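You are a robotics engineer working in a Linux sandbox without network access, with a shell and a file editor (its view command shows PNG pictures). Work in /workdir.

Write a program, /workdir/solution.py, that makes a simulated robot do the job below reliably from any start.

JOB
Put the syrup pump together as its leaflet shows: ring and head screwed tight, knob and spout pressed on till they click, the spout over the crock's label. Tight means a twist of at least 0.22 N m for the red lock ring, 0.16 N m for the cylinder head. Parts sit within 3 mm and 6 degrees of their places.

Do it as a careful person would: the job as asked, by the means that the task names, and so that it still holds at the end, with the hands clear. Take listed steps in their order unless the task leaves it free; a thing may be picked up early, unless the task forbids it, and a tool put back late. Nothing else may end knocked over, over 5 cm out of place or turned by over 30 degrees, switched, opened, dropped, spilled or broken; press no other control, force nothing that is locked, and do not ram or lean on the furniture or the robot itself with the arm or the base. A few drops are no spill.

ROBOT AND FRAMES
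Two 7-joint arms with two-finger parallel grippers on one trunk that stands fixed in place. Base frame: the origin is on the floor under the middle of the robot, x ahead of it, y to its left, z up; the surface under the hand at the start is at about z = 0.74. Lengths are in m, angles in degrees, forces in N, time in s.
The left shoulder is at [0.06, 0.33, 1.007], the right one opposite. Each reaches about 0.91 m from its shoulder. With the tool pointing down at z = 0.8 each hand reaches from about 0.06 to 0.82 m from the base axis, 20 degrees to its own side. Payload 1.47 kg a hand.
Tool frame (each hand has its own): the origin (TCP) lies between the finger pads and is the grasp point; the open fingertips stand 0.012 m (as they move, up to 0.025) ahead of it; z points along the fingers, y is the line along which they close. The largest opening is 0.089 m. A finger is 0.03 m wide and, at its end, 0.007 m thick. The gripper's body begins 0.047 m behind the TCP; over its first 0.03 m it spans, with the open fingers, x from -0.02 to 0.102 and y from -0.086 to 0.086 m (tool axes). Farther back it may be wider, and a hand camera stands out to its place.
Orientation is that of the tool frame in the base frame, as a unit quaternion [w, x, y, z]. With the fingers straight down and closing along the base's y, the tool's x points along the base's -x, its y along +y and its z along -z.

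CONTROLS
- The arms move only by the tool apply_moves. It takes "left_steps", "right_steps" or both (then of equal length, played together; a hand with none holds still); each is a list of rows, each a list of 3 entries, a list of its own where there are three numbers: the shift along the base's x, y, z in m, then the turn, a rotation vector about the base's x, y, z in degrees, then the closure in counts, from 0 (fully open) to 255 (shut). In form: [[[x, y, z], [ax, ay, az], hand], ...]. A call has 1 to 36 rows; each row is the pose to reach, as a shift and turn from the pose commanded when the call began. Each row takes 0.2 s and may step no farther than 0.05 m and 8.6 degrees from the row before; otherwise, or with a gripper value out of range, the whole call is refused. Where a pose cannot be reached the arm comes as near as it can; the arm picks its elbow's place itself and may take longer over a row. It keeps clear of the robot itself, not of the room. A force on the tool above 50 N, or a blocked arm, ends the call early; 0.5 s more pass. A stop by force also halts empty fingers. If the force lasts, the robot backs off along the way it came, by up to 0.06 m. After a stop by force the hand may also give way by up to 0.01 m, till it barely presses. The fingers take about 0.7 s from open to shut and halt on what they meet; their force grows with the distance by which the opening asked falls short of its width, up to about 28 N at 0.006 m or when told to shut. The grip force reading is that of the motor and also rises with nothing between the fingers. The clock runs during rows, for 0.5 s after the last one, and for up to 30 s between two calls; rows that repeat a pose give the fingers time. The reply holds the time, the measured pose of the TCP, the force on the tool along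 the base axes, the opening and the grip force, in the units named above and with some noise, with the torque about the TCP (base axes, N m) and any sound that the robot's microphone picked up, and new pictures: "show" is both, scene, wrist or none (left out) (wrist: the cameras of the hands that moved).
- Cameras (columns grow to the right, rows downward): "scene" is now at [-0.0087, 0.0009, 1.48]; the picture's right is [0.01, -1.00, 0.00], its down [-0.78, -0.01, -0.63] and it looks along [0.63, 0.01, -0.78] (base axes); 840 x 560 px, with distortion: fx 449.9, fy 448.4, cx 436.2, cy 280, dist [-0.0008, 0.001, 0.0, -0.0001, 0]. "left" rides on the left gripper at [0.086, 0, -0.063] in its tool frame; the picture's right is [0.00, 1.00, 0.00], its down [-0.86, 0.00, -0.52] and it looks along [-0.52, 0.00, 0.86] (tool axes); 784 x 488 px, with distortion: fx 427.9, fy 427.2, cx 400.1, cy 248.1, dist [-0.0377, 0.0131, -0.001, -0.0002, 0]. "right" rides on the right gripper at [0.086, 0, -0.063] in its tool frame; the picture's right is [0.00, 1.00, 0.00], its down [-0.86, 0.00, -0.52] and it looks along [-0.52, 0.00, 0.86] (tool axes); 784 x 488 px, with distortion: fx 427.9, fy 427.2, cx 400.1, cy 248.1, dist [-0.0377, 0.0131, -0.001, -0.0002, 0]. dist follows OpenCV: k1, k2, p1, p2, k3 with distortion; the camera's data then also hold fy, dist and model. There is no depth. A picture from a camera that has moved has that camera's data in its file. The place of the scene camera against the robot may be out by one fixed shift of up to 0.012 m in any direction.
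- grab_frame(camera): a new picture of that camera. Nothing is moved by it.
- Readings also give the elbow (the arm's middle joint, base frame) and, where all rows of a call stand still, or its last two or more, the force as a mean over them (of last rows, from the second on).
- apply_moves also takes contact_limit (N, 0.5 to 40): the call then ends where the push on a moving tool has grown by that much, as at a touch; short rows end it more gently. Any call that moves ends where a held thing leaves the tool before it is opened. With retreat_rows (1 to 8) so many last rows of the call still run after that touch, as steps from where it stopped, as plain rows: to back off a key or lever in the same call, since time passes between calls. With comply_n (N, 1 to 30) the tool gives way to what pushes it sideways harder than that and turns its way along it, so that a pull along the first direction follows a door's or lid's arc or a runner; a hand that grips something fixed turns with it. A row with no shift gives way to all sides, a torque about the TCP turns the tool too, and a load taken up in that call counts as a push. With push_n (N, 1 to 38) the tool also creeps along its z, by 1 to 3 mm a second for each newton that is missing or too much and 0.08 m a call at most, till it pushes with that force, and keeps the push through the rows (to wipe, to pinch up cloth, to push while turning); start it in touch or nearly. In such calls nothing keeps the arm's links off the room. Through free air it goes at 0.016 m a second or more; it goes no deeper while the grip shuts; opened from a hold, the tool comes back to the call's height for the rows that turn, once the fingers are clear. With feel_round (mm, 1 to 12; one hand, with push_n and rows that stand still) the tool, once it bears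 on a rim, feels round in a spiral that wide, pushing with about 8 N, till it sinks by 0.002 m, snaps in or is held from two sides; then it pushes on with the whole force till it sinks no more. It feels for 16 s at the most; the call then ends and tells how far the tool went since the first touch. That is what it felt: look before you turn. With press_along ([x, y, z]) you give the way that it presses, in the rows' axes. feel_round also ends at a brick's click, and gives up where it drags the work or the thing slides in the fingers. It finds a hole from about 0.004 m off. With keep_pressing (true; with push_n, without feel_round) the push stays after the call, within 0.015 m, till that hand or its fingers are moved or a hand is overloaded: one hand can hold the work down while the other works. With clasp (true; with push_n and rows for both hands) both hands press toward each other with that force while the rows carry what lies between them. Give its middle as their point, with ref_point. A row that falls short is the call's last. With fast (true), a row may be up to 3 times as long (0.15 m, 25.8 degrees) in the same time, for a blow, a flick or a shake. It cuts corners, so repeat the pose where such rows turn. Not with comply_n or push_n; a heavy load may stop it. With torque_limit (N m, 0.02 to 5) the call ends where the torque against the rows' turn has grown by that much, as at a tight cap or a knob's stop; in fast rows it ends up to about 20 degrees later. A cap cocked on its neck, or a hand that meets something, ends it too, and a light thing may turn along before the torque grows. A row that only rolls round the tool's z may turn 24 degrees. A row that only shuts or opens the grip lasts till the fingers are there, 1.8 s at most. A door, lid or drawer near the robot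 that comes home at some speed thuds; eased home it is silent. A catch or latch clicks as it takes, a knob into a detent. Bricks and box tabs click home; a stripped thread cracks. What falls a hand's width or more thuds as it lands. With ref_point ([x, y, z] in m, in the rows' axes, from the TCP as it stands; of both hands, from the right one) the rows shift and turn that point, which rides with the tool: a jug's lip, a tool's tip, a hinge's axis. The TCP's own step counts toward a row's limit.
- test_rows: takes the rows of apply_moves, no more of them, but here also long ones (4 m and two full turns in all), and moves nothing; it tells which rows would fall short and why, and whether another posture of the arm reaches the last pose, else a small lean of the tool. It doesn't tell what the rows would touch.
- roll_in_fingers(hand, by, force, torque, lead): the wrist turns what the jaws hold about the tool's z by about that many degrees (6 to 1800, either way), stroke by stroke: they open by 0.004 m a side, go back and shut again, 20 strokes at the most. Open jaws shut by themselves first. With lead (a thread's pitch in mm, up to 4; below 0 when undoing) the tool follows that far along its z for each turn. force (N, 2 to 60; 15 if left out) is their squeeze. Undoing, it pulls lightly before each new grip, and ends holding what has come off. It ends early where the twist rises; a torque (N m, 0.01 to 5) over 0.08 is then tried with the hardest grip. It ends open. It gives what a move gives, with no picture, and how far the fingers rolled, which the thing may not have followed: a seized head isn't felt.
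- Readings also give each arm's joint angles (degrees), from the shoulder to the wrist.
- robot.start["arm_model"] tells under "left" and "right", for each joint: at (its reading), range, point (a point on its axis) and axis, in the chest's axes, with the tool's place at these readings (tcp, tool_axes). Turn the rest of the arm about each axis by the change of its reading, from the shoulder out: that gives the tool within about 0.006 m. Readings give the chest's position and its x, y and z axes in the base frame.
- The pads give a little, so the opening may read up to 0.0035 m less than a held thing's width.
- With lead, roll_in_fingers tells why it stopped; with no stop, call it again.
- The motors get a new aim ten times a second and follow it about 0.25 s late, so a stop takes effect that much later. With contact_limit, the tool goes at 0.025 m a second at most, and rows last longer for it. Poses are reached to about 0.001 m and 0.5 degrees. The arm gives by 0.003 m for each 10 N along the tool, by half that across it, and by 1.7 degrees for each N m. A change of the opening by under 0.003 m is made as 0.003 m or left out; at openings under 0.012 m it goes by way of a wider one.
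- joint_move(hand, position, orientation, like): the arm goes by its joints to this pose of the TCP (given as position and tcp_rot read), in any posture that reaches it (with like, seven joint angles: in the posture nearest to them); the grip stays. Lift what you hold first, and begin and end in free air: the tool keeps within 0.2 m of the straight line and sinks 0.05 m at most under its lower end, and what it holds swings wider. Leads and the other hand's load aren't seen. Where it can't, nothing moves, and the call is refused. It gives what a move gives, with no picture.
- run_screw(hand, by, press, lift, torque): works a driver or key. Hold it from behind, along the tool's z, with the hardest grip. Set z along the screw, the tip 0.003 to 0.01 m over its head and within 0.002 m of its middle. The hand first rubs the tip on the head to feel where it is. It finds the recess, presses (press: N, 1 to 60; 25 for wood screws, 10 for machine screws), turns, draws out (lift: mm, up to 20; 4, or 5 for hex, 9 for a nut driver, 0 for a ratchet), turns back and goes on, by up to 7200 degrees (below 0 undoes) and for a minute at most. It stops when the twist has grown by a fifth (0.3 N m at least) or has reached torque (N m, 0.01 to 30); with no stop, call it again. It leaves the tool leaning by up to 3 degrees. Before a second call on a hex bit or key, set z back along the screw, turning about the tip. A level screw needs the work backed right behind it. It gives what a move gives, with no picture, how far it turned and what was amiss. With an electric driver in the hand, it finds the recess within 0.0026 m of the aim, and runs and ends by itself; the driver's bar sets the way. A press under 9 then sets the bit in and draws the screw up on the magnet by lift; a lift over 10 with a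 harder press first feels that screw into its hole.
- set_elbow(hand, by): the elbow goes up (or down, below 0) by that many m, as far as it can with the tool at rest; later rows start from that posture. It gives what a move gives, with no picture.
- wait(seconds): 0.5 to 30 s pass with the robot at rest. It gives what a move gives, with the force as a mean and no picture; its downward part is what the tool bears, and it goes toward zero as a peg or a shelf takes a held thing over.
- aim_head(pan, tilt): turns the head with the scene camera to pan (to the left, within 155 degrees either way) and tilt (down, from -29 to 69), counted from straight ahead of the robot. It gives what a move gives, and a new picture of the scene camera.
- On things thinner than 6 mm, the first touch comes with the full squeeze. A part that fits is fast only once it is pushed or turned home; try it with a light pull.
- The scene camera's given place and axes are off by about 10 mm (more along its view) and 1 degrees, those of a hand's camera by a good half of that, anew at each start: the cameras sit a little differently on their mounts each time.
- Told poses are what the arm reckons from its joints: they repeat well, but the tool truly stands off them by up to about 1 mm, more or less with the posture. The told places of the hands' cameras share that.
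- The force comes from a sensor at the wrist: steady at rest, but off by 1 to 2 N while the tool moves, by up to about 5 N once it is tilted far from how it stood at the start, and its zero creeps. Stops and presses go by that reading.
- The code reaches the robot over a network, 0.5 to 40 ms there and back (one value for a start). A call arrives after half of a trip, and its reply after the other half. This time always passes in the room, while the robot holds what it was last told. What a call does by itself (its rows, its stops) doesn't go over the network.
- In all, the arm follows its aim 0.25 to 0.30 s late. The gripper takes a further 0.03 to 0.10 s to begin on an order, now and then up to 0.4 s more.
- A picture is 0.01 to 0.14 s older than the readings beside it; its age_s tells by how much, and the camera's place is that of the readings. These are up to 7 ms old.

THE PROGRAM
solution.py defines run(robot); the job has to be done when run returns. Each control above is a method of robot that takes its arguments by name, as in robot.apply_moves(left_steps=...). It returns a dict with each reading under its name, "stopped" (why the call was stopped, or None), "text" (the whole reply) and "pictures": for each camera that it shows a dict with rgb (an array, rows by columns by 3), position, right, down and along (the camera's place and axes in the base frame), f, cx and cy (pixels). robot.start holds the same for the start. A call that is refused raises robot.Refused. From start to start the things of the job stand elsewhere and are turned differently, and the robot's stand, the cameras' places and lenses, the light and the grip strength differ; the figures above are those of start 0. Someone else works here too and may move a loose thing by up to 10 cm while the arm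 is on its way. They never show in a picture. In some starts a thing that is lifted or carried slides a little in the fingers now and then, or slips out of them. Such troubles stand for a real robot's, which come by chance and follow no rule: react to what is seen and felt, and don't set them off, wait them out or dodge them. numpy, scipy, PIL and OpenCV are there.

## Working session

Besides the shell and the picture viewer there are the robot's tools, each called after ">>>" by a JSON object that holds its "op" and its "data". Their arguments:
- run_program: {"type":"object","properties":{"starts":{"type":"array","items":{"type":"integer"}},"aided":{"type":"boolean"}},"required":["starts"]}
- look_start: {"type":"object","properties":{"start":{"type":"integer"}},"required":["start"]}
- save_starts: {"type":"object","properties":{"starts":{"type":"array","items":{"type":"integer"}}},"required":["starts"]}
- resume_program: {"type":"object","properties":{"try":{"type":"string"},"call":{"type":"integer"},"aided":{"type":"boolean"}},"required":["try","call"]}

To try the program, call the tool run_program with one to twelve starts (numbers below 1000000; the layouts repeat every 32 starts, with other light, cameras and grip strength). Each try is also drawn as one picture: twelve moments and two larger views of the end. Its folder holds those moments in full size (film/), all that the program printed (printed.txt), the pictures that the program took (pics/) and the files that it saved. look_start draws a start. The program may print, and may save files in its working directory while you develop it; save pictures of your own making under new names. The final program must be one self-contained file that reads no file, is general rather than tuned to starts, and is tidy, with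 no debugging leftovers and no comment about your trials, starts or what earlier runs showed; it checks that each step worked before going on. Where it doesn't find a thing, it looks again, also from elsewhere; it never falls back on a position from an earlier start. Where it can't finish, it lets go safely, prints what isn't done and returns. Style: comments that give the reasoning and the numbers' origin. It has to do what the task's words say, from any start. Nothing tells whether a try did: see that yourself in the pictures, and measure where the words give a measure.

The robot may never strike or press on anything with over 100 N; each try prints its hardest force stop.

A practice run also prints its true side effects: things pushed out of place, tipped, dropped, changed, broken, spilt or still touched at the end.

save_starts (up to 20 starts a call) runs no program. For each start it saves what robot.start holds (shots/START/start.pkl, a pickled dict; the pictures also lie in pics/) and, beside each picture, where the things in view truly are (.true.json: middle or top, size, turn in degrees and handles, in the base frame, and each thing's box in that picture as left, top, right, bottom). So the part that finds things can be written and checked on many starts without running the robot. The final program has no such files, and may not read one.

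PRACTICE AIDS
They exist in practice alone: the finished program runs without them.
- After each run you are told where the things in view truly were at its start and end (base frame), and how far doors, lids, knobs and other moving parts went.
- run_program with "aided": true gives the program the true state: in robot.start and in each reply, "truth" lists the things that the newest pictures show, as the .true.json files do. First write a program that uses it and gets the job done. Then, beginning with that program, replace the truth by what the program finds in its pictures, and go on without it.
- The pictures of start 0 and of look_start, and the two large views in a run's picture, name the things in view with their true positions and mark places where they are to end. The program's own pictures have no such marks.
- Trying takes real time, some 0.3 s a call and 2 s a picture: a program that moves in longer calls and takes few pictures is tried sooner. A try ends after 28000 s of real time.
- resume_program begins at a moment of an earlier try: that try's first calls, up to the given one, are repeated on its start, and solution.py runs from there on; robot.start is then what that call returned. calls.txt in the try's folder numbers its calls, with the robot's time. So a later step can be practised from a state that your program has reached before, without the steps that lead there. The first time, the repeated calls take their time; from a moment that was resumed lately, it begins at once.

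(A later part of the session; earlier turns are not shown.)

```bash
cd /workdir && cat src/40_bench.py
```

```text
# ---------------------------------------------------------------------------------------------
# What is known of the bench and of the things on it
# ---------------------------------------------------------------------------------------------

TALLEST = TABLE + 0.28  # nothing on the bench stands higher than the leaflet
# Matches: what only the right thing gives, what others seldom give, and the least that it gives.
SURE, LIKELY, FAINT = 0.38, 0.29, 0.2


class Trouble(Exception):
    """Something didn't work; the step may be tried again."""


def cheapest(options, costs):
    if np.isinf(costs).all():
        raise Trouble('the arm finds no room there')
    return options[np.unravel_index(np.argmin(costs), costs.shape)]


@dataclass
class Grip:
    """Where the pads take a part, in mm in its frame."""

    width: float
    height: float  # of the contact on the gripped axis
    floor: float  # the fingers must not reach lower than this
    x: float = 0  # where that axis stands
    spins: tuple = tuple(range(0, 360, 15))  # of the hand about it; at 90 it closes along x

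    @property
    def contact(self):
        return np.array([self.x, 0, self.height]) * MM


@dataclass(eq=False)
class Part:
    """A thing on the bench. Its heights on the pump are in mm above the pump body's foot."""

    name: str
    shape: Shape
    colour: tuple
    grips: list = ()  # the best first
    x: float = CYLINDER_X  # where its axis stands on the pump body
    entry: float = MOUTH  # height of its foot where it first has to fit
    loose: float = 0  # ... where it rests before it is fastened, or is let go to drop in
    home: float = 0  # ... in the end
    torque: float = None  # N m that it has to be screwed tight with
    push: Grip = None  # how the fingers bear on it, if it is a push fit
    rubs: float = 0  # N that it may take to slide it in
    clicks: bool = False
    rests: tuple = (0,)  # leans in which it rests on a flat top
    leans: tuple = ()  # further ones, against something
    round: bool = True
    two_ended: bool = False  # either end may go down
    sealed: bool = False  # whether it wears the blue seal
    sketch: Shape = None  # what is searched for, if not its shape
    pose: np.ndarray = None  # while it lies on the bench
    hint: tuple = (0.55, 0)  # where it is looked for first if it gets lost
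    not_at: tuple = ()  # places where it was thought to be, and a close look didn't show it

    @cached_property
    def attitudes(self):
        return attitudes(self.shape, self.rests + self.leans, self.round)

    @property
    def middle(self):
        return carry(self.pose, self.shape.middle)

    @property
    def drops(self):
        """Whether its place lies deeper in a tube than the fingers can follow."""
        return self.loose - self.home > 10

    def seat(self, height):
        """Its pose in the crock's frame, at a height."""
        return pose(place=np.array([self.x, 0, CROCK_FLOOR + height]) * MM)

    def flipped(self, frame, axis):
        return turned(frame, turn(axis, 180), carry(frame, self.shape.middle))

    def with_lean(self, frame, degrees):
        """A pose tipped about the part's middle until it has a given lean."""
        axis = unit(np.cross(Z, frame[:3, 2]) + 1e-9 * X)
        return turned(frame, turn(axis, degrees - lean(frame)), carry(frame, self.shape.middle))

    def tidied(self, frame):
        """The same pose, with a round part's y axis level and a two-ended one's foot down."""
        if self.two_ended and lean(frame) > 90:
            frame = self.flipped(frame, frame[:3, 0])
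        if self.round:
            up = frame[:3, 2]
            level = unit(np.cross(Z, up) + 1e-6 * Y)
            frame = pose(np.c_[np.cross(level, up), level, up], frame[:3, 3])
        return frame

    def measure(self, guess, views, reach):
        """The part's pose near a guess, and how well it matches the views in edges and colour.

        A lean is hard to see exactly, so one in which the part rests is taken if it fits as well.
        """
        tilt = 6 if len(self.rests + self.leans) > 1 else 0.02
        rise = reach / 2 if self.grips else 0.2  # what is never lifted stands on the table
        slack = tilt, tilt, 5, reach / 2, reach / 2, rise
        frame, match = fit(self.shape, guess, views, slack, reach)
        rest = min(np.abs(self.rests), key=lambda degrees: abs(degrees - lean(frame)))
        if tilt > 1 and abs(rest - lean(frame)) < 8:
            resting = self.with_lean(frame, rest)
            resting = fit(self.shape, resting, views, (0.02, 0.02, 2, 2, 2, 2), 2)
            if resting[1] > 0.88 * match:
                frame, match = resting
        if self.sketch:  # a thin wire's edges are about a fifth less clear than a solid part's
            match = np.sqrt(match * fit(self.sketch, frame, views, [1] * 6, 1)[1]) / 0.8
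        return self.tidied(frame), match * self.evidence(frame, views)

    def evidence(self, frame, views, others=()):
        """Less than 1 where the part lacks its colour, or its seal where that faces a view."""
        hits = [1]
        for view in views:
            points, coloured = carry(frame, self.shape.sparse), view.coloured(self.colour)
            if self.sealed:
                facing = Ball.CIRCLE @ unit(carry(inverse(frame), view.eye)) > 0.6
                points = carry(frame, SEAL[facing])
                coloured = cv2.dilate(view.coloured(BLUE), disc(2))
            points = points[view.sees(points, [(self.shape, frame), *others])]
            hits.extend(view.at(coloured, view.project(points)))
        return min(1, 0.2 + 1.6 * np.mean(hits))

    def shown(self, frame, views):
        """Less than 1 unless two of the views show most of the part."""
        seen = sum(view.sees(carry(frame, self.shape.sparse)) for view in views) / len(views[:2])
        return min(1, 1.3 * np.minimum(seen, 1).mean())


def masked(views, things, margin):
    """Copies of views in which some (shape, pose) are blanked out."""
    copies = [copy(view) for view in views]
    for view in copies:
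        view.open = view.open.copy()
        for shape, frame in things:
            for solid in shape.solids:
                view.blind(carry(frame, solid.hull), margin)
    return copies


class Relief:
    """The heights of everything on the bench, to keep a hand clear of it."""

    LOW, CELL, SIZE = np.array([0, -0.8]), 2 * MM, (560, 800)
    MARGINS = np.array([1, 4, 8, 16]) * MM
    COSTS = np.array([np.inf, 5, 1.5, 0.4, 0])  # by how many of the margins are kept

    def __init__(self, things, strangers=np.zeros(SIZE, np.float32), on_top=None):
        """Things are (shape, pose). Under the one on top, e.g. on a peg, nothing is in the way."""
        heights = np.full(self.SIZE, TABLE, np.float32)
        for shape, frame in things:
            points = carry(frame, shape.skin)
            np.maximum.at(heights.reshape(-1), self.cells(points), points[:, 2].astype(np.float32))
        self.heights = cv2.morphologyEx(heights, cv2.MORPH_CLOSE, np.ones((3, 3), np.uint8))
        if on_top:
            covered = Relief([on_top]).heights > TABLE + MM
            self.heights[covered] = np.minimum(self.heights[covered], TABLE + BOARD_TOP * MM)
        self.widened = [cv2.dilate(self.heights, disc(m / self.CELL + 0.5)) for m in self.MARGINS]
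        self.strangers = strangers

    def cells(self, points):
        index = ((points[..., :2] - self.LOW) / self.CELL + 0.5).astype(int)
        return np.ravel_multi_index(np.moveaxis(index, -1, 0), self.SIZE, mode='clip')

    def under(self, points):
        return self.heights.take(self.cells(points))

    def crowding(self, points):
        """A cost for each set of points: 0 in free air, more the nearer it is to something, and
        infinite at a touch. Its lowest points, the fingertips, may pass closely over a top.
        """
        cells, z = self.cells(points), points[..., 2]
        over_lowest = (z - z.min(-1, keepdims=True)) / 2
        kept = sum(np.all(z - heights.take(cells) > np.minimum(margin, over_lowest) + MM, -1)
                   for heights, margin in zip(self.widened, self.MARGINS))
        return self.COSTS[kept] + 10 * np.sqrt(np.mean(z < self.strangers.take(cells), -1))

    def room(self, points):
        """How far bare table reaches all round these points."""
        bare = (self.heights < TABLE + MM) & (self.strangers == 0)
        return ndimage.distance_transform_edt(bare).take(self.cells(points)) * self.CELL

    def free_spot(self, radius):
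        """The place nearest to the robot with bare table all round it."""
        places = np.argwhere(np.ones(self.SIZE)) * self.CELL + self.LOW
        best = np.argmax(np.minimum(self.room(places), radius) - 0.05 * norm(places - [0.45, 0]))
        return np.r_[places[best], TABLE]


def strange_heights(views, things):
    """How high things that aren't the pump's may stand, in Relief's cells; 0 on bare table.

    In a view, bare table is what can be reached from round the known things without crossing an
    edge. Anything may stand on a place up to the level at which a view sees bare table, or a
    known thing, right through it.
    """
    known = np.uint8(Relief(things).heights[::2, ::2] > TABLE + MM)
    points = np.argwhere(np.ones(known.shape)) * 2 * Relief.CELL + Relief.LOW
    points = np.c_[points, np.full(len(points), TABLE)]
    beside = points[(cv2.dilate(known, disc(5)) > known).ravel()]
    open_air = []
    for view, rest in zip(views, masked(views, things, 6)):
        plain = np.uint8(norm(np.hypot(*view.gradient)) < 2.5 * view.grain + 3)
        plain = cv2.erode(cv2.medianBlur(plain, 3), disc(2))
        _, patches = cv2.connectedComponents(plain & rest.open)
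        votes = np.bincount(view.at(patches, view.project(beside)), minlength=patches.max() + 1)
        bare = np.uint8((votes >= 25)[patches] & (patches > 0) | (rest.open < view.open))
        open_air.append(cv2.erode(cv2.dilate(bare, disc(7)), disc(3)) & view.open)
    heights, rising = np.zeros(len(points), np.float32), np.arange(len(points))
    for z in np.arange(4 * MM, TALLEST - TABLE, 8 * MM):
        rising = rising[~np.any([view.at(image, view.project(points[rising] + z * Z))
                                 for view, image in zip(views, open_air)], 0)]
        heights[rising] = TABLE + z + 4 * MM
    heights = heights.reshape(known.shape)
    # Up to the table's edge there is only air; that and the rim are no place to put things.
    heights[:np.argmax(np.mean(heights == 0, 1) > 0.15) + 2] = TABLE
    return np.kron(heights, np.ones((2, 2), np.float32))


class Bench:
    """The pump's parts in the order of the leaflet, and where everything was last seen."""

    def __init__(self):
        self.crock = Part('crock', CROCK, BROWN, round=False)
        self.board = Part('drying board', BOARD, GREEN, round=False)
        by_tube = Grip(12, 40, 30, 8, (0, 180))  # the pads lie on both legs of the spout's bend
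        self.parts = [
            Part('pump body', BODY, GREY, [Grip(38, 114, 98, CYLINDER_X)], x=0, entry=94,
                 round=False),
            Part('cover', COVER, GREY, [Grip(8, 11, 4, FIN_X, (90, 270))], x=0, loose=94, home=94,
                 round=False),
            Part('lock ring', RING, RED, [Grip(55, 7, 2)], loose=103, home=97, torque=0.22,
                 leans=(15,), two_ended=True),
            Part('small ball', SMALL_BALL, YELLOW, [Grip(13, 6.35, 1.8)], RISER_X, entry=129.5,
                 loose=129.5, home=106.6),
            Part('large ball', LARGE_BALL, BLUE, [Grip(19, 9.5, 3)], loose=MOUTH, home=15.5),
            Part('spring', SPRING, GREY, [Grip(28, 57, 44)], loose=88, home=24, rests=(0, 90),
                 leans=(15, 30, 45, 60, 75), two_ended=True, sketch=WIRE),
            Part('plunger', PLUNGER, ANY, [Grip(12, height, 42) for height in (62, 74, 86)],
                 loose=94, home=94, push=Grip(0, 99.5, 95), rubs=9, sealed=True,
                 leans=tuple(range(11, 100, 11))),
            Part('cylinder head', HEAD, GREY, [Grip(50, 11, 6.5)], entry=ROD_TOP - 14, loose=123,
                 home=117, torque=0.16, leans=(15,)),
            *[Part('collar', COLLAR, ORANGE, [Grip(26, 7, 2)], entry=ROD_TOP, loose=height,
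                   home=height, rests=(0, 90), leans=(30,), two_ended=True)
              for height in (134, 146)],
            Part('knob', KNOB, BLACK, [Grip(40, 17, -6)], entry=ROD_TOP, loose=178.5, home=177,
                 push=Grip(0, 31.5, 27), rubs=7, clicks=True, rests=(0, 53, 90, 180)),
            Part('spout', SPOUT, GREY, [Grip(30, 11, -8, spins=(0, 90, 180, 270)), by_tube],
                 RISER_X, loose=114, home=111, push=by_tube, clicks=True, rests=(108, -108),
                 leans=(0,), round=False)]
        self.body, self.cover, self.plunger, self.spout = (self.parts[i] for i in (0, 1, 6, 11))
        self.things = [self.crock, self.board] + self.parts
        self.levels = {}  # the parts that are on the pump, with the heights of their feet
        self.strangers = np.zeros(Relief.SIZE, np.float32)
        self.label = -X  # the way that the crock's label faces

    def standing(self, *without):
        """Shape and pose of everything whose place is known."""
        return [(thing.shape, thing.pose) for thing in self.things
                if thing.pose is not None and thing not in without]

    def relief(self, *without):
        return Relief(self.standing(*without), self.strangers)

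    def pump(self, *without):
        """The shape of the crock with what is on it."""
        return Shape(*CROCK.solids, *[Placed(solid, part.seat(level)[:3, 3])
                                      for part, level in self.levels.items() if part not in without
                                      for solid in part.shape.solids])

    def placed(self, part, level=None):
        """A part's pose on the pump, at a level or where it is now."""
        if part is self.crock:
            return part.pose
        return self.crock.pose @ part.seat(self.levels[part] if level is None else level)

    def round_about(self, part):
        """The relief that a hand has to keep clear of when it reaches for a part on the pump."""
        pump = [] if part is self.crock else [(self.pump(part), self.crock.pose)]
        return Relief(self.standing(self.crock) + pump, self.strangers)

    def mount(self, part, level):
        """Notes that a part is on the pump, or (without a level) that it isn't after all."""
        if level is None:
            del self.levels[part]
        else:
            part.pose, part.hint, self.levels[part] = None, self.crock.pose[:2, 3], level
        self.crock.shape, self.crock.colour = self.pump(), ANY if self.levels else BROWN

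    def put(self, thing, frame):
        """Notes where a thing lies. Heights are seen less well than places, so a thing that is
        seen near the table or the board's top is taken to lie on it.
        """
        if thing is self.crock:  # its ends differ only by the label, which stays on its side
            facing = heading(frame) + 180 * (frame[:3, 0] @ self.label < 0)
            frame = pose(turn(Z, facing), [*frame[:2, 3], TABLE])
            self.label = frame[:3, 0]
        gaps = carry(frame, thing.shape.skin)[:, 2].min() - TABLE - np.array([0, BOARD_TOP * MM])
        gap = min(gaps, key=abs)
        thing.pose = shifted(frame, -gap * Z) if gap < 4 * MM else frame
        thing.hint = thing.middle[:2]

    def find(self, thing, groups, low, high):
        """The best (pose, match) for a thing between two corners, away from all known things.

        The two arms reckon their places a little differently, so each one's views are a group.
        """
        known = self.standing(thing, self.board, self.cover)
        ground = Relief([(top.shape, top.pose) for top in (self.board, self.cover)
                         if top is not thing and top.pose is not None])
        # Foreign things that are wider than any small part are rich in chance matches.
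        clutter = cv2.morphologyEx(np.uint8(self.strangers > TABLE + MM), cv2.MORPH_OPEN,
                                   disc(32 * MM / Relief.CELL))

        def odds(places):
            doubts = sum(norm(places[..., :2] - place) < 0.04 for place in thing.not_at)
            return 0.7 ** (doubts + clutter.take(ground.cells(places)) * (not thing.sealed))

        guesses = [(*guess, views) for views in (masked(group, known, 3) for group in groups)
                   for guess in search(thing, views, ground.under, odds, low, high)]
        guesses = sorted(guesses, key=lambda guess: -guess[0])[:12]
        # The votes tell a place better than an attitude: more of these are tried at the best ones.
        trials = [(poses[0], views) for _, poses, views in guesses]
        trials += [(guess, views) for _, poses, views in guesses[:2 * (len(thing.rests) > 1)]
                   for guess in poses[1:25]]
        found = [(None, 0)]
        for guess, views in trials:
            middle = carry(guess, thing.shape.middle)
            views = sorted(views, key=lambda view: norm(view.eye - middle) - view.sees(middle))[:3]
            # What isn't round looks much the same when it is turned end for end.
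            for end in [guess] if thing.round else [guess, thing.flipped(guess, Z)]:
                frame, match = thing.measure(end, views, 7)
                found.append((frame, match * odds(middle) * thing.shown(frame, views)))
            if len(found) > 4 and max(match for _, match in found) > SURE:
                break
        return max(found, key=lambda one: one[1])

    def find_all(self, groups):
        """Finds the large things first; the table round them tells where the others can be."""
        for things in (self.things[:4], self.things[4:]):
            for thing in things:
                frame, match = self.find(thing, groups, (0.2, -0.5), (0.95, 0.58))
                if match > LIKELY:
                    self.put(thing, frame)
                elif match:
                    thing.hint = frame[:2, 3]
            self.strangers = strange_heights(sum(groups, []), self.standing())
```

```bash
cd /workdir && cat src/50_chain.py src/55_arm.py
```

```text
# ---------------------------------------------------------------------------------------------
# The arms
# ---------------------------------------------------------------------------------------------

class Chain:
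    """Kinematics of one arm, from the model that the robot tells, for many postures at once."""

    # Elbow up and the arm in one upright plane: this keeps its links far from the bench.
    EASY = np.array([0, 20, 0, 90, 0, 70, 0.0])

    def __init__(self, model, chest):
        self.zero = np.array(model['at'])
        self.low, self.high = np.array(model['range']).T
        self.points = carry(chest, model['point'])
        self.axes = unit(model['axis']) @ chest[:3, :3].T
        tool_axes = Rotation.from_matrix(np.transpose(model['tool_axes'])).as_matrix()
        self.tool = chest @ pose(tool_axes, model['tcp'])
        self.shoulder = self.points[0]
        self.twists = np.zeros((7, 4, 4))  # the joints' generators, for Rodrigues' formula
        self.twists[:, :3, :3] = np.cross(np.eye(3), self.axes[:, None])
        self.twists[:, :3, 3] = np.cross(self.points, self.axes)

    def forward(self, joints):
        """The tool's pose, and a point on each joint's axis with that axis."""
        angles = np.radians(joints - self.zero)[..., None, None]
        frames = np.eye(4) + np.sin(angles) * self.twists
        frames += (1 - np.cos(angles)) * (self.twists @ self.twists)
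        for i in range(1, 7):
            frames[:, i] = frames[:, i - 1] @ frames[:, i]
        points, axes = (np.einsum('njab,jb->nja', frames[..., :3, :3], vectors)
                        for vectors in (self.points, self.axes))
        return frames[:, -1] @ self.tool, points + frames[..., :3, 3], axes

    def solve(self, goals, seed=None):
        """Postures for tool poses by damped least squares, and which of the poses they reach.

        Without a seed the spare freedom is drawn toward EASY. With one the posture changes as
        little as it can, as the robot's does over short rows, and the last joint isn't unwound.
        """
        if seed is None:
            joints = np.tile(self.EASY, (len(goals), 1))
            wrist = carry(goals, -0.25 * Z) - self.shoulder
            joints[:, 0] = np.degrees(np.arctan2(wrist[:, 1], wrist[:, 0])) * self.axes[0, 2]
            seen = inverse(self.forward(joints)[0]) @ goals
            joints[:, 6] = heading(seen) * np.sign(self.axes[6] @ self.tool[:3, 2])
        else:
            joints = np.array(np.broadcast_to(seed, (len(goals), 7)), float)
        rounds = 24 if seed is None else 10
        for i in range(rounds):
            tool, points, axes = self.forward(joints)
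            # A radian of the tool's turn counts like 0.2 m, about the length of the hand.
            error = np.hstack([(goals - tool)[:, :3, 3], 0.2 * np.radians(swing(tool, goals))])
            rates = np.dstack([np.cross(axes, tool[:, None, :3, 3] - points), 0.2 * axes])
            pull = np.zeros_like(joints)
            if seed is None and i < rounds - 6:
                pull[:, [2, 4]] = -np.radians(joints[:, [2, 4]]) * [0.5, 0.15]
            rest = error - np.einsum('njk,nj->nk', rates, pull)
            square = np.swapaxes(rates, 1, 2) @ rates + 1e-4 * np.eye(6)
            step = np.degrees(pull + (rates @ np.linalg.solve(square, rest[..., None]))[..., 0])
            joints += step / np.maximum(1, abs(step).max(1, keepdims=True) / 25)
            joints[:, :6] = np.clip(joints[:, :6], self.low[:6], self.high[:6])
            # The elbow is stretched straight at about 19 degrees; stay on the bent side.
            joints[:, 3] = np.maximum(joints[:, 3], 30)
        if seed is None:
            joints[:, 6] = wrapped(joints[:, 6])
        return joints, (norm(error) < 1 * MM) & (self.room(joints) > 4)

    def room(self, joints):
        """Degrees left to the nearest end of a joint's range."""
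        return np.minimum(joints - self.low, self.high - joints).min(-1)

    def slack(self, frames):
        """How much farther the arm could stretch at these tool poses. Upper arm and forearm span
        0.644 m; the wrist joint lies 247 mm behind the TCP and 76 mm beside the tool's axis.
        """
        x, y, z = np.moveaxis(carry(inverse(frames), self.shoulder), -1, 0)
        return 0.644 - np.hypot(np.hypot(x, y) - 0.076, z + 0.247)


class Refusal(Trouble):
    """The robot refused a call, and nothing has moved."""


class Link:
    """The robot, with its latest readings and a count of the clicks that it has heard."""

    def __init__(self, robot):
        self.robot, self.readings, self.clicks = robot, dict(robot.start), 0

    def call(self, control, **arguments):
        try:
            reply = getattr(self.robot, control)(**arguments)
        except self.robot.Refused as refusal:
            raise Refusal(f'{control} was refused: {refusal}') from refusal
        self.readings.update(reply)
        self.clicks += any(sound in str(reply.get('heard')) for sound in ('snap', 'click'))
        return reply


class Arm:
    """One arm with its hand and camera, and the part that it holds."""

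    def __init__(self, link, side, bench):
        self.link, self.side, self.bench = link, side, bench
        start = link.readings
        chest = pose(np.transpose(start['chest axes']), start['chest position'])
        self.chain = Chain(start['arm_model'][side], chest)
        self.sign = np.sign(self.chain.shoulder[1])
        self.parking = pose(turn(Z, -60 * self.sign) @ DOWN, [0.3, 0.5 * self.sign, 1.08])
        self.told = inverse(self.tool) @ told_camera(start['pictures'][side])
        self.camera, self.grey = CAMERA, np.ones(3)  # as they are found to be
        self.opening = WIDEST  # as asked for
        self.held, self.hold = None, None  # a part, and its pose in the tool's frame

    def read(self, name):
        return np.array(self.link.readings[f'{self.side}_{name}'])

    @property
    def tool(self):
        rotation = Rotation.from_quat(self.read('tcp_rot'), scalar_first=True)
        return pose(rotation.as_matrix(), self.read('position'))

    @property
    def bulk(self):
        """Points on the hand and on what it holds, in the tool's frame."""
        points = hand_points(round(self.read('width') / MM))
        if self.held:
            skin = self.held.shape.skin
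            points = np.vstack([points, carry(self.hold, skin[::len(skin) // 800 + 1])])
        return points

    def effort(self, frames, relief):
        """A cost for each tool pose: low in an easy posture, infinite where there is none."""
        slack, costs = self.chain.slack(frames), np.full(len(frames), np.inf)
        within = slack > 4 * MM
        if not within.any():
            return costs
        joints, reached = self.chain.solve(frames[within])
        elbow, wrist = np.moveaxis(self.chain.forward(joints)[1][:, [3, 5]], 1, 0)
        # The forearm is about 0.1 m thick.
        forearm = np.linspace(wrist, elbow, 12, axis=1)[:, :, None] + 0.05 * (Ball.CIRCLE[::4] - Z)
        shortfalls = [(0.05 - slack[within]) / 0.022, (abs(joints[:, 6]) - 115) / 30,
                      (20 - self.chain.room(joints)) / 10, abs(joints[:, 4]) / 120,
                      (0.3 - norm(wrist[:, :2])) / 0.04,  # near the trunk, or the parked hand
                      (0.28 - norm(wrist[:, :2] - self.parking[:2, 3] * [1, -1])) / 0.05]
        costs[within] = (np.sum(np.maximum(shortfalls, 0) ** 2, 0) + np.where(reached, 0, np.inf)
                         + relief.crowding(forearm.reshape(len(joints), -1, 3)))
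        return costs

    def strain(self, frames):
        """The cost of tool poses for the arm and for the hand as it is now."""
        relief, flat = self.bench.relief(self.held), frames.reshape(-1, 4, 4)
        costs = self.effort(flat, relief) + relief.crowding(carry(raised(flat, -10), self.bulk))
        return costs.reshape(frames.shape[:-2])

    def act(self, control, **arguments):
        """Runs a control that moves. Gives whether a limit that was asked for ended it."""
        stopped = self.link.call(control, **arguments)['stopped'] or ''
        if self.held and ('left the tool' in stopped or self.read('width') < 3 * MM):
            self.held.pose, self.held.hint, self.held = None, self.tool[:2, 3], None
            raise Trouble('it slipped out of the fingers')
        if stopped and not any(why in stopped for why in ('asked', 'on nothing', 'left the tool')):
            raise Trouble(stopped)
        return 'asked' in stopped

    def follow(self, frames, **options):
        """Moves through tool poses, a row for each. Gives whether a limit ended that.

        Rows count from the measured pose, so that errors don't add up, and there are few enough
        in a call that it turns by less than half a turn.
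        """
        closure = int(np.clip(255 * (1 - self.opening / WIDEST), 0, 255))
        for some in np.array_split(frames, (len(frames) + 19) // 20):
            shifts, turns = (some - self.tool)[:, :3, 3], swing(self.tool, some)
            rows = [[*row, closure] for row in zip(shifts.tolist(), turns.tolist())]
            if self.act('apply_moves', **{f'{self.side}_steps': rows}, **options):
                return True
        return False

    def move(self, goal, step=25, **options):
        """Moves straight to a tool pose, by so many mm a row."""
        return self.follow(line(self.tool, goal, step * MM), **options)

    def grip(self, opening):
        self.opening = opening
        self.follow(self.tool[None])

    def seize(self, width):
        """Shuts the fingers on something that is so many mm wide."""
        self.grip(0)
        if abs(self.read('width') / MM - width) > 3.5:
            raise Trouble("the fingers didn't close on it as they should")

    def touches(self, goal, limit=3, step=3):
        """Moves slowly toward a tool pose, and gives whether something stopped it. The force
        reading wavers on the move, so a stop only counts when a second try gets no farther.
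        """
        reached = None
        while self.move(goal, step, contact_limit=limit):
            if reached is not None and near(self.tool, reached, 1.5 * MM, 1):
                return True
            reached, step = self.tool, min(step, 1.5)
        return False

    def settle(self, goal, point):
        """Comes down to a tool pose so that a point of the tool's frame is just in its place.

        The arm ignores aims that change by under a millimetre, so the corrections ride on small
        steps down. Each takes out only a share of the error, as some of that is chance.
        """
        self.move(raised(goal, 4), 10)
        for height in (2, 0):
            error = carry(raised(goal, height), point) - carry(self.tool, point)
            self.move(shifted(self.tool, error * [0.6, 0.6, 1]))

    def push(self, force, free):
        """Presses down with a force, counted from the reading in free air, which stays until the
        hand eases off. The arm gives aslant, so the aim yields to the side force that has built up.
        """
        aside = (self.read('contact_force') - free) * [0.3, 0.3, 0] * MM
        self.follow(np.array([shifted(self.tool, aside)] * 8), press_along=[0, 0, -1],
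                    push_n=float(np.clip(force + free[2], 1, 38)))

    def ease(self, free):
        """Lifts the aim until the force reads as in free air. The arm gives 0.8 mm a newton."""
        for _ in range(5):
            load = (self.read('contact_force') - free)[2]
            if load < 2:
                break
            self.move(raised(self.tool, 0.7 * load), 8)

    def circle(self, axis, degrees, step=8, sink=0, **options):
        """Turns the hand about an upright axis while it sinks by some mm. Gives whether a limit
        ended that.
        """
        shares = np.linspace(0, 1, int(abs(degrees) / step) + 2)[1:]
        way = turned(self.tool, turn(Z, degrees * shares), axis)
        return self.follow(raised(way, -sink * shares), **options)

    def twist(self, axis):
        """The torque on the hand about an upright axis."""
        lever = self.tool[:3, 3] - axis
        return (self.read('torque') + np.cross(lever, self.read('contact_force')))[2]

    def drawn_in(self, frames, slack):
        """Tool poses, brought so much nearer to the shoulder that the arm keeps some slack."""
        for _ in range(3):
            inward = unit((self.chain.shoulder - carry(frames, -0.25 * Z)) * [1, 1, 0])
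            short = np.maximum(slack - self.chain.slack(frames), 0)
            frames = shifted(frames, short[..., None] * inward)
        return frames

    def rise(self, frame, height):
        """The way straight up from a tool pose, drawn in where the arm's reach gets short."""
        lift = max(height - frame[2, 3], 0) / MM
        way = raised(frame, np.linspace(0, lift, int(np.ceil(lift / 20)) + 1))
        return self.drawn_in(way, min(self.chain.slack(frame), 0.02))

    def swing_over(self, frame, joints):
        """Goes to a tool pose by the joints. The robot refuses a way that bulges much; such a
        way is made in two halves.
        """
        orientation = Rotation.from_matrix(frame[:3, :3]).as_quat(scalar_first=True)
        try:
            self.act('joint_move', hand=self.side, position=frame[:3, 3].tolist(),
                     orientation=orientation.tolist(), like=joints.tolist())
        except Refusal:
            half = (self.read('joint angles') + joints) / 2
            if abs(joints - half).max() < 15:
                return self.move(frame)
            self.swing_over(self.chain.forward(half[None])[0][0], half)
            self.swing_over(frame, joints)

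    def go(self, goal):
        """Travels to a tool pose in free air, as low as is clear of what stands in the way.

        A short way is made by rows. A long one is made by the joints, which also unwinds the
        wrist and brings the arm back into its easy posture. There the robot picks the way itself
        and may sink by 50 mm on it, so that is done high over all of the pump's parts.
        """
        relief, bulk = self.bench.relief(self.held), self.bulk
        for height in (TABLE, *np.arange(0.86, 1.19, 0.04)):
            up, down = self.rise(self.tool, height), self.rise(goal, height)[::-1]
            first = self.chain.solve(up[-1:], self.read('joint angles'))[0][0]
            last = self.chain.solve(down[:1])[0][0]
            short = np.all(abs(last - first) < [25, 25, 25, 35, 50, 35, 125])
            across = np.vstack([up[-1:], line(up[-1], down[0], 10 * MM)])
            if short:
                crowding = relief.crowding(carry(across, bulk))
                if crowding.max() < 0.5 + crowding[[0, -1]].max():
                    break
            else:
                arc = self.chain.forward(np.linspace(first, last, 40))[0]
                points = carry(raised(np.vstack([across[::2], arc]), -50), bulk)
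                high = points[..., 2].min() > relief.heights.max()
                if high and not relief.crowding(points).any():
                    break
        if len(up) > 1:
            self.follow(up[1:])
        if short:
            self.move(down[0])
        else:
            self.swing_over(down[0], last)
        if len(down) > 1:
            self.follow(down[1:])
        if not near(self.tool, goal, 8 * MM, 4):
            raise Trouble("the arm didn't get there")

    def release(self):
        """Opens the fingers a little if they are (nearly) shut, and draws them clear."""
        self.held = None
        if self.opening < 0.016:
            self.grip(self.read('width') + GAPE * MM)
        self.move(self.tool @ pose(place=-35 * MM * Z), 10)
        self.follow(self.rise(self.tool, self.tool[2, 3] + 30 * MM))

    def park(self):
        if not near(self.tool, self.parking, 0.02, 10):
            self.go(self.parking)

    def shoot(self):
        """A picture and the opening in it. A picture is a little old, so the arm rests first."""
        self.act('wait', seconds=0.5)
        picture = self.link.call('grab_frame', camera=self.side)['pictures'][self.side]
        return picture, float(self.read('width'))

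    def view(self, picture, opening):
        tool = told_camera(picture) @ inverse(self.told)
        return View(picture, tool @ self.camera, tool, opening, self.grey)

    def look(self):
        return self.view(*self.shoot())

    def past_load(self, views):
        """The views with the held part blanked out."""
        if not self.held:
            return views
        return [masked([view], [(self.held.shape, view.tool @ self.hold)], 8)[0] for view in views]

    def clear_view(self):
        """Gets empty fingers out of the camera's way."""
        if not self.held and self.opening < WIDEST:
            self.grip(WIDEST)

    def look_from(self, eye, target):
        """A view of a target from a place, or from as near to it as the camera can be brought."""
        self.clear_view()
        higher, nearer = np.mgrid[0:0.11:0.05, 0:0.25:0.06].reshape(2, -1, 1)
        inward = unit((self.chain.shoulder - eye) * [1, 1, 0])
        eyes = eye + higher * unit(eye - target) + nearer * inward
        cameras = np.array([pose(turn_onto(Z, target - place), place) for place in eyes])
        frames = cameras[:, None] @ pose(turn(Z, np.arange(0, 360, 30))) @ inverse(CAMERA)
        costs = (self.strain(frames) + 15 * higher + 80 * nearer + ((180 - lean(frames)) / 40) ** 2
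                 + norm(swing(self.tool, frames.reshape(-1, 4, 4))).reshape(len(eyes), -1) / 150)
        self.go(cheapest(frames, costs))
        return self.look()

    def look_closely(self, frame, point):
        """Two views of a point from behind the tool pose that is going to work there.

        The arm's errors change with its posture, so the views differ from that pose by little
        more than a roll of the wrist. A hand that lies low is raised; one with a wide load stands
        aside, so that the camera sees past it.
        """
        self.clear_view()
        load = carry(self.hold, self.held.shape.skin)[:, 0].max() if self.held else 0
        upright = turn_vector(turn_onto(frame[:3, 2], -Z))
        rolls = pose(turn(Z, np.arange(-80, 81, 20)))
        options = list(product((0, 0.4, 0.8), (0.08, 0.11, 0.15, 0.2)))
        wanted = np.array([turned(frame, turn(upright, share), point) @ rolls
                           @ pose(place=[np.clip(0.02 - load, -0.04, 0), 0, -back])
                           for share, back in options])
        frames = self.drawn_in(wanted, 0.02)
        strain = self.strain(frames) + (norm((frames - wanted)[..., :3, 3]) / 0.03) ** 2
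        sweeps = sliding_window_view(strain, 5, axis=1).max(-1)
        costs = sweeps + (np.array(options) @ [3, 15])[:, None] + [0.6, 0.2, 0, 0.2, 0.6]
        views = []
        ends = cheapest(np.stack([frames[:, :5], frames[:, 4:]], 2), costs)
        for end in sorted(ends, key=lambda end: norm(swing(self.tool, end))):
            self.go(end)
            views.append(self.look())
        return views
```

```bash
cd /workdir && cat dev/step.sh dev/room.py dev/replay.py; sed -n 1,200p dev/hook.py
```

```text
#!/bin/bash
# step.sh run 'name' [first line] [last line]: compact log of a step
sed -n "/== $2/,/DONE $2/p" /workdir/runs/$1/log.txt | sed 's/^\([0-9]*\) [0-9]*s\/[0-9]* */\1 /;s/  */ /g;s/\[ /[/g;s/ \]/]/g' | uniq | sed -n "${3:-1},${4:-60}p" | cut -c1-150
"""room.py run snap ...: make_room and make_plan offline for the next part"""
import sys,glob,io,time; sys.path.insert(0,'/workdir/dev')
import replay
for r,n in zip(sys.argv[1::2],sys.argv[2::2]):
    G,j=replay.at(r,int(n)); globals().update(G); H.out=io.StringIO(); t=time.time()
    b=j.bench; p=next(p for p in b.parts if p not in b.levels)
    if p.pose is None: b.mount(p,p.home); p=b.spout
    print(r,p.name,_plan(j.way_onto(p,b.crock.pose)))
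    def rf(*a):
        best=sys._getframe(1).f_locals['best']; print('  room',(best-b.crock.pose)[:2,3],swing(b.crock.pose,best)[2].round()); b.crock.pose=best; raise Ended
    j.reach_for=rf
    try: j.make_room(p)
    except Ended: pass
    try: print('  ',j.make_plan(p),_plan(j.plan),'%.0fs'%(time.time()-t))
    except Trouble as e: print(e)
"""replay.py NNN_startS [call of a snapshot] [own]: re-runs a recorded try offline with the present src"""
import sys,glob,pickle,os
def load(d,n=0,own=False):
    d='/workdir/runs/'+d; G={'__name__':'__main__'}
    for f in ([d+'/solution.py'] if own else sorted(glob.glob('/workdir/src/*.py'))+['/workdir/dev/hook.py']): exec(compile(open(f).read(),f,'exec'),G)
    H=G['H']; H.old=G['_records'](d); H.out=sys.stdout; H.stop=None
    if n: H.state=pickle.load(open(d+'/snap%d.pkl'%n,'rb'))
    return G
def play(G):
    class R:
        class Refused(Exception): pass
        def __getattr__(s,k): raise G['Ended']
    G['H'].rob=G['Rob'](R())
    try: G['_run'](G['H'].rob)
    except G['Ended']: pass
    return G['H'].job
def at(d,n):
    """the job as it stood at a snapshot"""
    G=load(d,n); G['_persist']=lambda *a:(_ for _ in ()).throw(G['Ended']); return G,play(G)
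if __name__=='__main__': play(load(sys.argv[1],int(sys.argv[2]) if len(sys.argv)>2 else 0,len(sys.argv)>3))


# ======================= development hook =======================
import pickle as _pk, time as _time, os as _os, sys as _sys, traceback as _tb, json as _json, glob as _glob
np.set_printoptions(suppress=True, linewidth=200, precision=3)
cv2.setNumThreads(1)
_NAME = {'crock':'syrup crock','drying board':'drying board','pump body':'pump body','cover':'crock cover','lock ring':'red lock ring','small ball':'small valve ball','large ball':'large valve ball','spring':'pump spring','plunger':'plunger','cylinder head':'cylinder head','collar':'portion collar','knob':'pump knob','spout':'pump spout'}
class H: n=0; t=0; truth=[]; out=None; rec=None; old=[]; job=None; stop=None; resume=None; quiet=0; pics=[]
def log(*a):
    print('%d %.0fs/%.0f'%(H.n,H.t,_time.process_time()),*a,file=H.out,flush=True)
def _records(d):
    out=[]
    with open(d+'/rec.pkl','rb') as f:
        while True:
            try: out.append(_pk.load(f))
            except Exception: break
    for side in('left','right'):
        fs=iter(sorted(_glob.glob(d+'/pics/*_%s.png'%side),key=lambda f:int(f.split('/')[-1].split('_')[0]))[1:])
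        for k,kw,r in out[1:]:
            if not isinstance(r,str) and side in r['pictures'] and 'file' not in r['pictures'][side]: r['pictures'][side]['file']=next(fs,'')
    return out
def _rgb(r):
    r=dict(r); r['pictures']={k:dict(p,rgb=cv2.imread(p['file'])[:,:,::-1].copy()) if _os.path.exists(p.get('file','')) else p for k,p in r.get('pictures',{}).items()}; return r
def _strip(r,live=True):
    r={k:v for k,v in r.items() if k!='text'}
    r['pictures']={k:{a:b for a,b in p.items() if a!='rgb'} for k,p in (r.get('pictures') or {}).items()}
    return r
class Ended(BaseException): pass
class Rob:
    def __init__(s,robot):
        s.r=robot; s.Refused=robot.Refused
        s.start=H.old[0][2] if H.old else robot.start
        if H.rec: _pk.dump(('start',{},_strip(s.start)),H.rec)
        s.i=0
    def __getattr__(s,k):
        def f(**kw):
            s.i+=1
            if s.i<len(H.old):
                k0,kw0,r=H.old[s.i]
                if k0!=k: log('DIVERGED',k0,k); raise Ended
                if not isinstance(r,str): r=_rgb(r)
            else:
                try: r=getattr(s.r,k)(**kw)
                except s.Refused as e: r=str(e)
            if isinstance(r,str):
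                if H.rec: _pk.dump((k,kw,r),H.rec); H.rec.flush()
                log('REFUSED',k,r); raise s.Refused(r)
            H.n+=1; H.t=r.get('time_s',H.t)
            if H.rec: _pk.dump((k,kw,_strip(r)),H.rec); H.rec.flush()
            if r.get('truth'): H.truth=r['truth']; H.all=r['truth']+[t for t in getattr(H,'all',[]) if not any(t['name']==u['name'] and (t['name']!='portion collar' or norm(np.subtract(t['centre'],u['centre']))<.01) for u in r['truth'])]
            if r.get('stopped') and 'asked' not in r['stopped']: log('   STOP',r['stopped'][:150])
            if r.get('heard'): log('   HEARD',r['heard'])
            for key in r:
                if 'out of reach' in key or 'short' in key: log('   SHORT',key[:60],str(r[key])[:100])
            return r
        return f
def _vs(thing,frame):
    if frame is None: return 'none'
    sk=carry(frame,thing.shape.skin); c=carry(frame,(CROCK if thing.name=='crock' else thing.shape).middle)
    T=[t for t in getattr(H,'all',[]) if t['name']==_NAME[thing.name]]
    s='%s hd%.1f ln%.1f'%(c,heading(frame),lean(frame))
    if T:
        t=min(T,key=lambda t:norm(c-t['centre'])); s+=' err%s true hd%.0f ln%.0f'%(((c-t['centre'])*1e3).round(1),wrapped(t['yaw']-90),t['tilt'])
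    return s
def _after(cls,name,fn):
    old=getattr(cls,name) if cls else globals()[name]
    def new(*a,**k):
        r=old(*a,**k)
        try: fn(r,*a,**k)
        except Ended: raise
        except Exception: log('hook error',_tb.format_exc()[-300:])
        return r
    if cls: setattr(cls,name,new)
    else: globals()[name]=new
def _plan(p):
    if not p.arm: return 'none'
    return 'w%d '%p.grip.width+'%.1f %s pad%s pick hd%.0f ln%.0f place hd%.0f ln%.0f'%(p.cost,p.arm.side,(carry(inverse(p.grasp),p.grip.contact)*1e3).round(),heading(p.pick),180-lean(p.pick),heading(p.goal@p.grasp),180-lean(p.goal@p.grasp))
def _fit(r,shape,guess,*a,**k):
    who=_sys._getframe(2).f_code.co_name
    if who not in('measure','<listcomp>'): log('    fit',who,'m%.2f'%r[1],swing(guess,r[0]).round(1),((carry(r[0],k.get('pivot',shape.middle))-carry(guess,k.get('pivot',shape.middle)))*1e3).round(1))
_after(None,'fit',_fit)
_after(None,'camera_in_tool',lambda r,s:log('camera q%.2f'%r[1],swing(CAMERA,r[0]),(r[0]-CAMERA)[:3,3]*1e3))
_after(None,'lettering',lambda r,v,c,o:log('lettering',r,'hd%.0f'%heading(c),v.eye))
_after(Bench,'find',lambda r,b,t,*a:log('  find',t.name,'m%.2f'%r[1],_vs(t,r[0])))
_after(Part,'measure',lambda r,t,*a:_sys._getframe(2).f_code.co_name=='locate' and log('  measure',t.name,'m%.2f'%r[1],_vs(t,r[0])))
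_after(Planner,'carrying',lambda r,*a:(r.arm or r.cost==np.inf) and log('  plan',_plan(r)))
_after(Arm,'twist',lambda r,a,x:_sys._getframe(2).f_code.co_name=='tighten' and log('    twist %.2f'%(r-_sys._getframe(2).f_locals['slack']),a.read('contact_force')))
_after(Part,'evidence',lambda r,*a:len(a)>3 and log('    evidence %.2f'%r))
_after(Planner,'bearing',lambda r,*a:log('  bearing',_plan(r)))
_after(Job,'find_label',lambda r,j:log('label',_vs(j.crock,j.crock.pose)))
_after(Job,'take',lambda r,j,p:log('  taken w',j.arm.read('width'),j.arm.read('grip_force')))
_after(Job,'check_hold',lambda r,j,v:log('  hold',_vs(j.arm.held,v[-1].tool@j.arm.hold)))
_after(Arm,'touches',lambda r,a,g,*b,**k:log('    touches',_sys._getframe(2).f_code.co_name,r,((a.tool-g)[:3,3]*1e3).round(1),a.read('contact_force')))
_after(Arm,'push',lambda r,a,f,free:log('    push',f,a.tool[:3,3].round(4),a.read('contact_force')))
_after(Arm,'follow',lambda r,a,f,**k:'torque_limit' in k and log('    turn',r,len(f),'left %.0f'%swing(a.tool,f[-1])[2],'z%.4f'%a.tool[2,3],a.read('contact_force'),a.read('torque'),'wound %.0f'%_sys._getframe(3).f_locals.get('wound')))
_after(Job,'assemble',lambda r,j,p,*c:log('DONE',p.name,_vs(p,j.crock.pose@p.seat(p.home))))
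_persist=Job.persist
def _snap(j):
    b=j.bench
    return dict(n=H.n,k=H.k,i=H.rob.i,poses=[t.pose for t in b.things],levels={b.things.index(p):v for p,v in b.levels.items()},strangers=b.strangers[::2,::2].astype(np.float32),
        arms=[(a.camera,a.grey,a.opening) for a in j.arms],arm=j.arms.index(j.arm),clicks=j.link.clicks,label=b.label,readings=_strip(j.link.readings),all=getattr(H,'all',[]))
def _restore(j,s):
    b=j.bench
    for t,p in zip(b.things,s['poses']):
        t.pose=p
        if p is not None: t.hint=t.middle[:2]
    b.label=s.get('label',b.crock.pose[:3,0])
    for i,v in s['levels'].items(): b.mount(b.things[i],v)
    b.strangers=np.kron(s['strangers'],np.ones((2,2),np.float32))
    for a,v in zip(j.arms,s['arms']): a.camera,a.grey,a.opening=v
    j.arm=j.arms[s['arm']]; j.link.clicks=s['clicks']; j.link.readings.update(s['readings']); H.n=s['n']; H.all=s['all']; H.rob.i=s['i']
H.k=-1; H.state=None
def _p(j,name,step,*a):
    H.job=j; H.k+=1
    if H.state and H.k<H.state['k']: return True
    if H.state and H.k==H.state['k']:
        _restore(j,H.state)
    elif H.rec and H.k: _pk.dump(_snap(j),open('snap%d.pkl'%H.n,'wb'))
    if name==H.stop: raise Ended
    def s(*a):
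        log('==',name)
        try: return step(*a)
        except Trouble as e: log('TROUBLE',name,e,'@',' '.join(f.name for f in _tb.extract_tb(e.__traceback__) if f.name not in('new','s','act','follow','call'))); raise
    return _persist(j,name,s,*a)
Job.persist=_p
_run=run
def run(robot):
    H.out=open('log.txt','w'); H.rec=open('rec.pkl','wb')
    if H.resume:
        d='/workdir/runs/'+H.resume[0]; H.state=_pk.load(open(d+'/snap%d.pkl'%H.resume[1],'rb')); H.old=_records(d)[:1]; H.state['i']=0
        _pk.dump(H.state,open('snap%d.pkl'%H.resume[1],'wb'))
    H.rob=Rob(robot)
    try: _run(H.rob)
    except Ended: pass
    except Exception: log('CRASH',_tb.format_exc()); print('CRASH',_tb.format_exc()[-200:])
    import resource; log('END memory',resource.getrusage(resource.RUSAGE_SELF).ru_maxrss//1024)
```

```bash
cd /workdir && awk '$1>=590 && $1<=612' runs/031_start78/log.txt | cut -c1-230 | head -50; echo; awk '$1>=100 && $1<=119' runs/031_start85/log.txt | cut -c1-230 | head -40
```

```text
594 995s/171   measure crock m0.39 [0.527 0.051 0.79 ] hd174.6 ln0.0 err[ 0.6  0.6 -0.1] true hd175 ln0
594 995s/171     fit inspect m0.51 [-1.  1. -0.] [-1.6  0.6 -0.1]
594 995s/171     evidence 1.00
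594 995s/171 DONE collar [0.566 0.047 0.898] hd174.6 ln0.0 err[ 1.4 -1.2 -0. ] true hd166 ln0
594 995s/171 == knob
594 995s/175   plan w40 4.2 right pad[-0. -0. 17.] pick hd4 ln8 place hd130 ln45
594 995s/178   plan w40 4.2 right pad[-0. -0. 17.] pick hd4 ln8 place hd130 ln45
602 1013s/178   measure knob m0.45 [ 0.363 -0.174  0.757] hd-175.4 ln53.0 err[-0.1 -0.2 -0.4] true hd-168 ln54
602 1013s/181   plan w40 3.9 right pad[ 0.  0. 17.] pick hd5 ln8 place hd-65 ln45
606 1020s/181     fit still_there m0.53 [ 0.1 -0.4  0.1] [-0.5  0.1 -0.7]
607 1023s/181     touches take False [-0.3  0.1 -0.7] [ 0.4  0.5 -0.7]
609 1027s/181   taken w 0.0392 28.5
610 1030s/182    STOP stopped in row 13 (right hand): the held thing left the tool; the commanded pose is now the measured one
610 1030s/182    HEARD thud
610 1030s/182 TROUBLE knob it slipped out of the fingers @ assemble put_on aim look_closely go

101 175s/90   measure crock m0.52 [0.561 0.094 0.79 ] hd177.3 ln0.0 err[-1.1 -0.5  0.5] true hd177 ln0
101 175s/90     fit inspect m0.55 [-0.1 -0.1  0.1] [ 0.  -0.1  0.7]
101 175s/90     evidence 1.00
101 175s/90 DONE pump body [0.561 0.093 0.81 ] hd177.3 ln0.0 err[-0.1 -0.5  0.4] true hd178 ln0
101 175s/90 == cover
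101 175s/90   plan w8 6.8 left pad[ 0.  0. 18.] pick hd-83 ln0 place hd87 ln0
101 175s/91   plan w8 6.8 left pad[ 0.  0. 18.] pick hd-83 ln0 place hd87 ln0
108 185s/91   measure cover m0.65 [0.568 0.418 0.748] hd7.0 ln0.0 err[-0.1 -1.2  0.4] true hd7 ln0
108 185s/92   plan w8 6.7 left pad[ 0.  0. 18.] pick hd-83 ln0 place hd87 ln0
112 190s/92     fit still_there m0.65 [-0.2 -0.1  0.1] [ 0.2 -0.1  1. ]
113 193s/92     touches take False [ 0.3 -0.2 -0.1] [-0.2 -0.3 -0.2]
115 196s/92   taken w 0.0081 27.4
117 200s/92    STOP stopped (left hand): the held thing left the tool; the commanded pose is now the measured one
117 200s/92    HEARD thud
117 200s/92 TROUBLE cover it slipped out of the fingers @ assemble put_on aim look_closely go swing_over
```

```bash
cd /workdir && cat dev/calls.py; grep -l "slipped out" runs/*/log.txt; python dev/calls.py 031_start78 606 611 "pump knob"; python dev/calls.py 031_start85 113 118 "crock cover";  python dev/calls.py 031_start86 114 119 "crock cover"; python dev/calls.py 031_start85 665 669 "pump knob"
```

```text
"""calls.py run first last: the calls with tool places and joints"""
import sys,numpy as np
sys.path.insert(0,'/workdir/dev'); import replay
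G=replay.load(sys.argv[1]); a,b=int(sys.argv[2]),int(sys.argv[3])
n=int(open('/workdir/runs/%s/log.txt'%sys.argv[1]).readline().split()[0])
for k,kw,r in G['H'].old[1:]:
    if isinstance(r,str): continue
    n+=1
    if a<=n<=b and k not in('wait',):
        s=kw.get('hand') or kw.get('camera') or ('left' if 'left_steps' in kw else 'right')
        if k=='grab_frame': print(n,'pic',[(t['name'][-6:],np.round(t['centre'],3).tolist()) for t in r.get('truth',[]) if any(w in t['name'] for w in sys.argv[4:])]); continue
        print(n,k[:5],s[0],len(kw.get(s+'_steps',[])),np.round(r[s+'_position'],3),np.int32(r[s+'_joint angles']),np.round(r[s+'_contact_force']),r.get('heard') or '')
runs/023_start19/log.txt
runs/023_start9/log.txt
runs/030_start41/log.txt
runs/031_start78/log.txt
runs/031_start85/log.txt
runs/031_start86/log.txt
606 pic [('p knob', [0.363, -0.174, 0.757])]
607 apply r 12 [ 0.357 -0.174  0.775] [ 14  -3  13 162  -9  14  32] [ 0.  0. -1.] 
608 apply r 1 [ 0.358 -0.174  0.775] [ 14  -3  13 162  -8  14  31] [ 0.  0. -0.] 
609 apply r 8 [ 0.358 -0.175  0.811] [ 17 -12  12 161  -1  22  25] [ 1.  0. -1.] 
610 apply r 13 [ 0.358 -0.175  1.046] [ 20 -34   7 136   1  70  21] [ 0.  0. -1.] thud
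611 apply r 1 [ 0.358 -0.175  1.046] [ 20 -34   7 136   1  70  21] [ 1.  0. -1.] 
113 apply l 8 [0.58  0.419 0.769] [ -9  27   0 115   0  37 -92] [-0. -0. -0.] 
114 apply l 1 [0.58  0.419 0.769] [ -9  27   0 115   0  37 -92] [-0. -0. -0.] 
115 apply l 8 [0.579 0.419 0.804] [-10  23   0 114   0  41 -92] [-0. -0. -1.] 
116 apply l 9 [0.579 0.419 0.98 ] [-10  10   0 101   0  67 -92] [-0.  0. -2.] 
117 joint l 0 [0.585 0.344 0.982] [ -4  10   2 102   0  67 -66] [-0. -3. -1.] thud
118 apply l 1 [0.584 0.35  0.982] [ -4   9   2 102   0  67 -66] [-0.  0. -0.] 
114 pic [(' cover', [0.678, 0.422, 0.748])]
115 apply l 9 [0.667 0.423 0.768] [  -9   41    0   91    0   47 -108] [ 0. -0.  0.] 
116 apply l 1 [0.667 0.423 0.768] [  -9   41    0   91    0   47 -108] [ 0. -0.  1.] 
117 apply l 8 [0.667 0.423 0.804] [  -9   38    1   90    0   51 -108] [ 0. -0. -1.] 
118 apply l 9 [0.668 0.423 0.884] [  -9   32    1   86    0   61 -108] [-0. -0. -0.] 
119 apply l 1 [0.668 0.424 0.884] [  -9   32    1   86    0   61 -108] [ 0. -0. -0.] 
665 pic [('p knob', [0.692, 0.147, 0.753])]
666 apply l 9 [0.691 0.147 0.773] [10 50  8 75 -8 54 48] [-1. -0.  0.] 
667 apply l 1 [0.691 0.146 0.775] [10 50  8 75 -8 54 48] [-1. -0.  0.] 
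668 apply l 8 [0.692 0.147 0.809] [10 47  8 74 -7 58 47] [-1. -0. -0.] 
669 apply l 1 [0.692 0.147 0.809] [10 47  8 74 -7 58 47] [-1.  0. -0.] 
```

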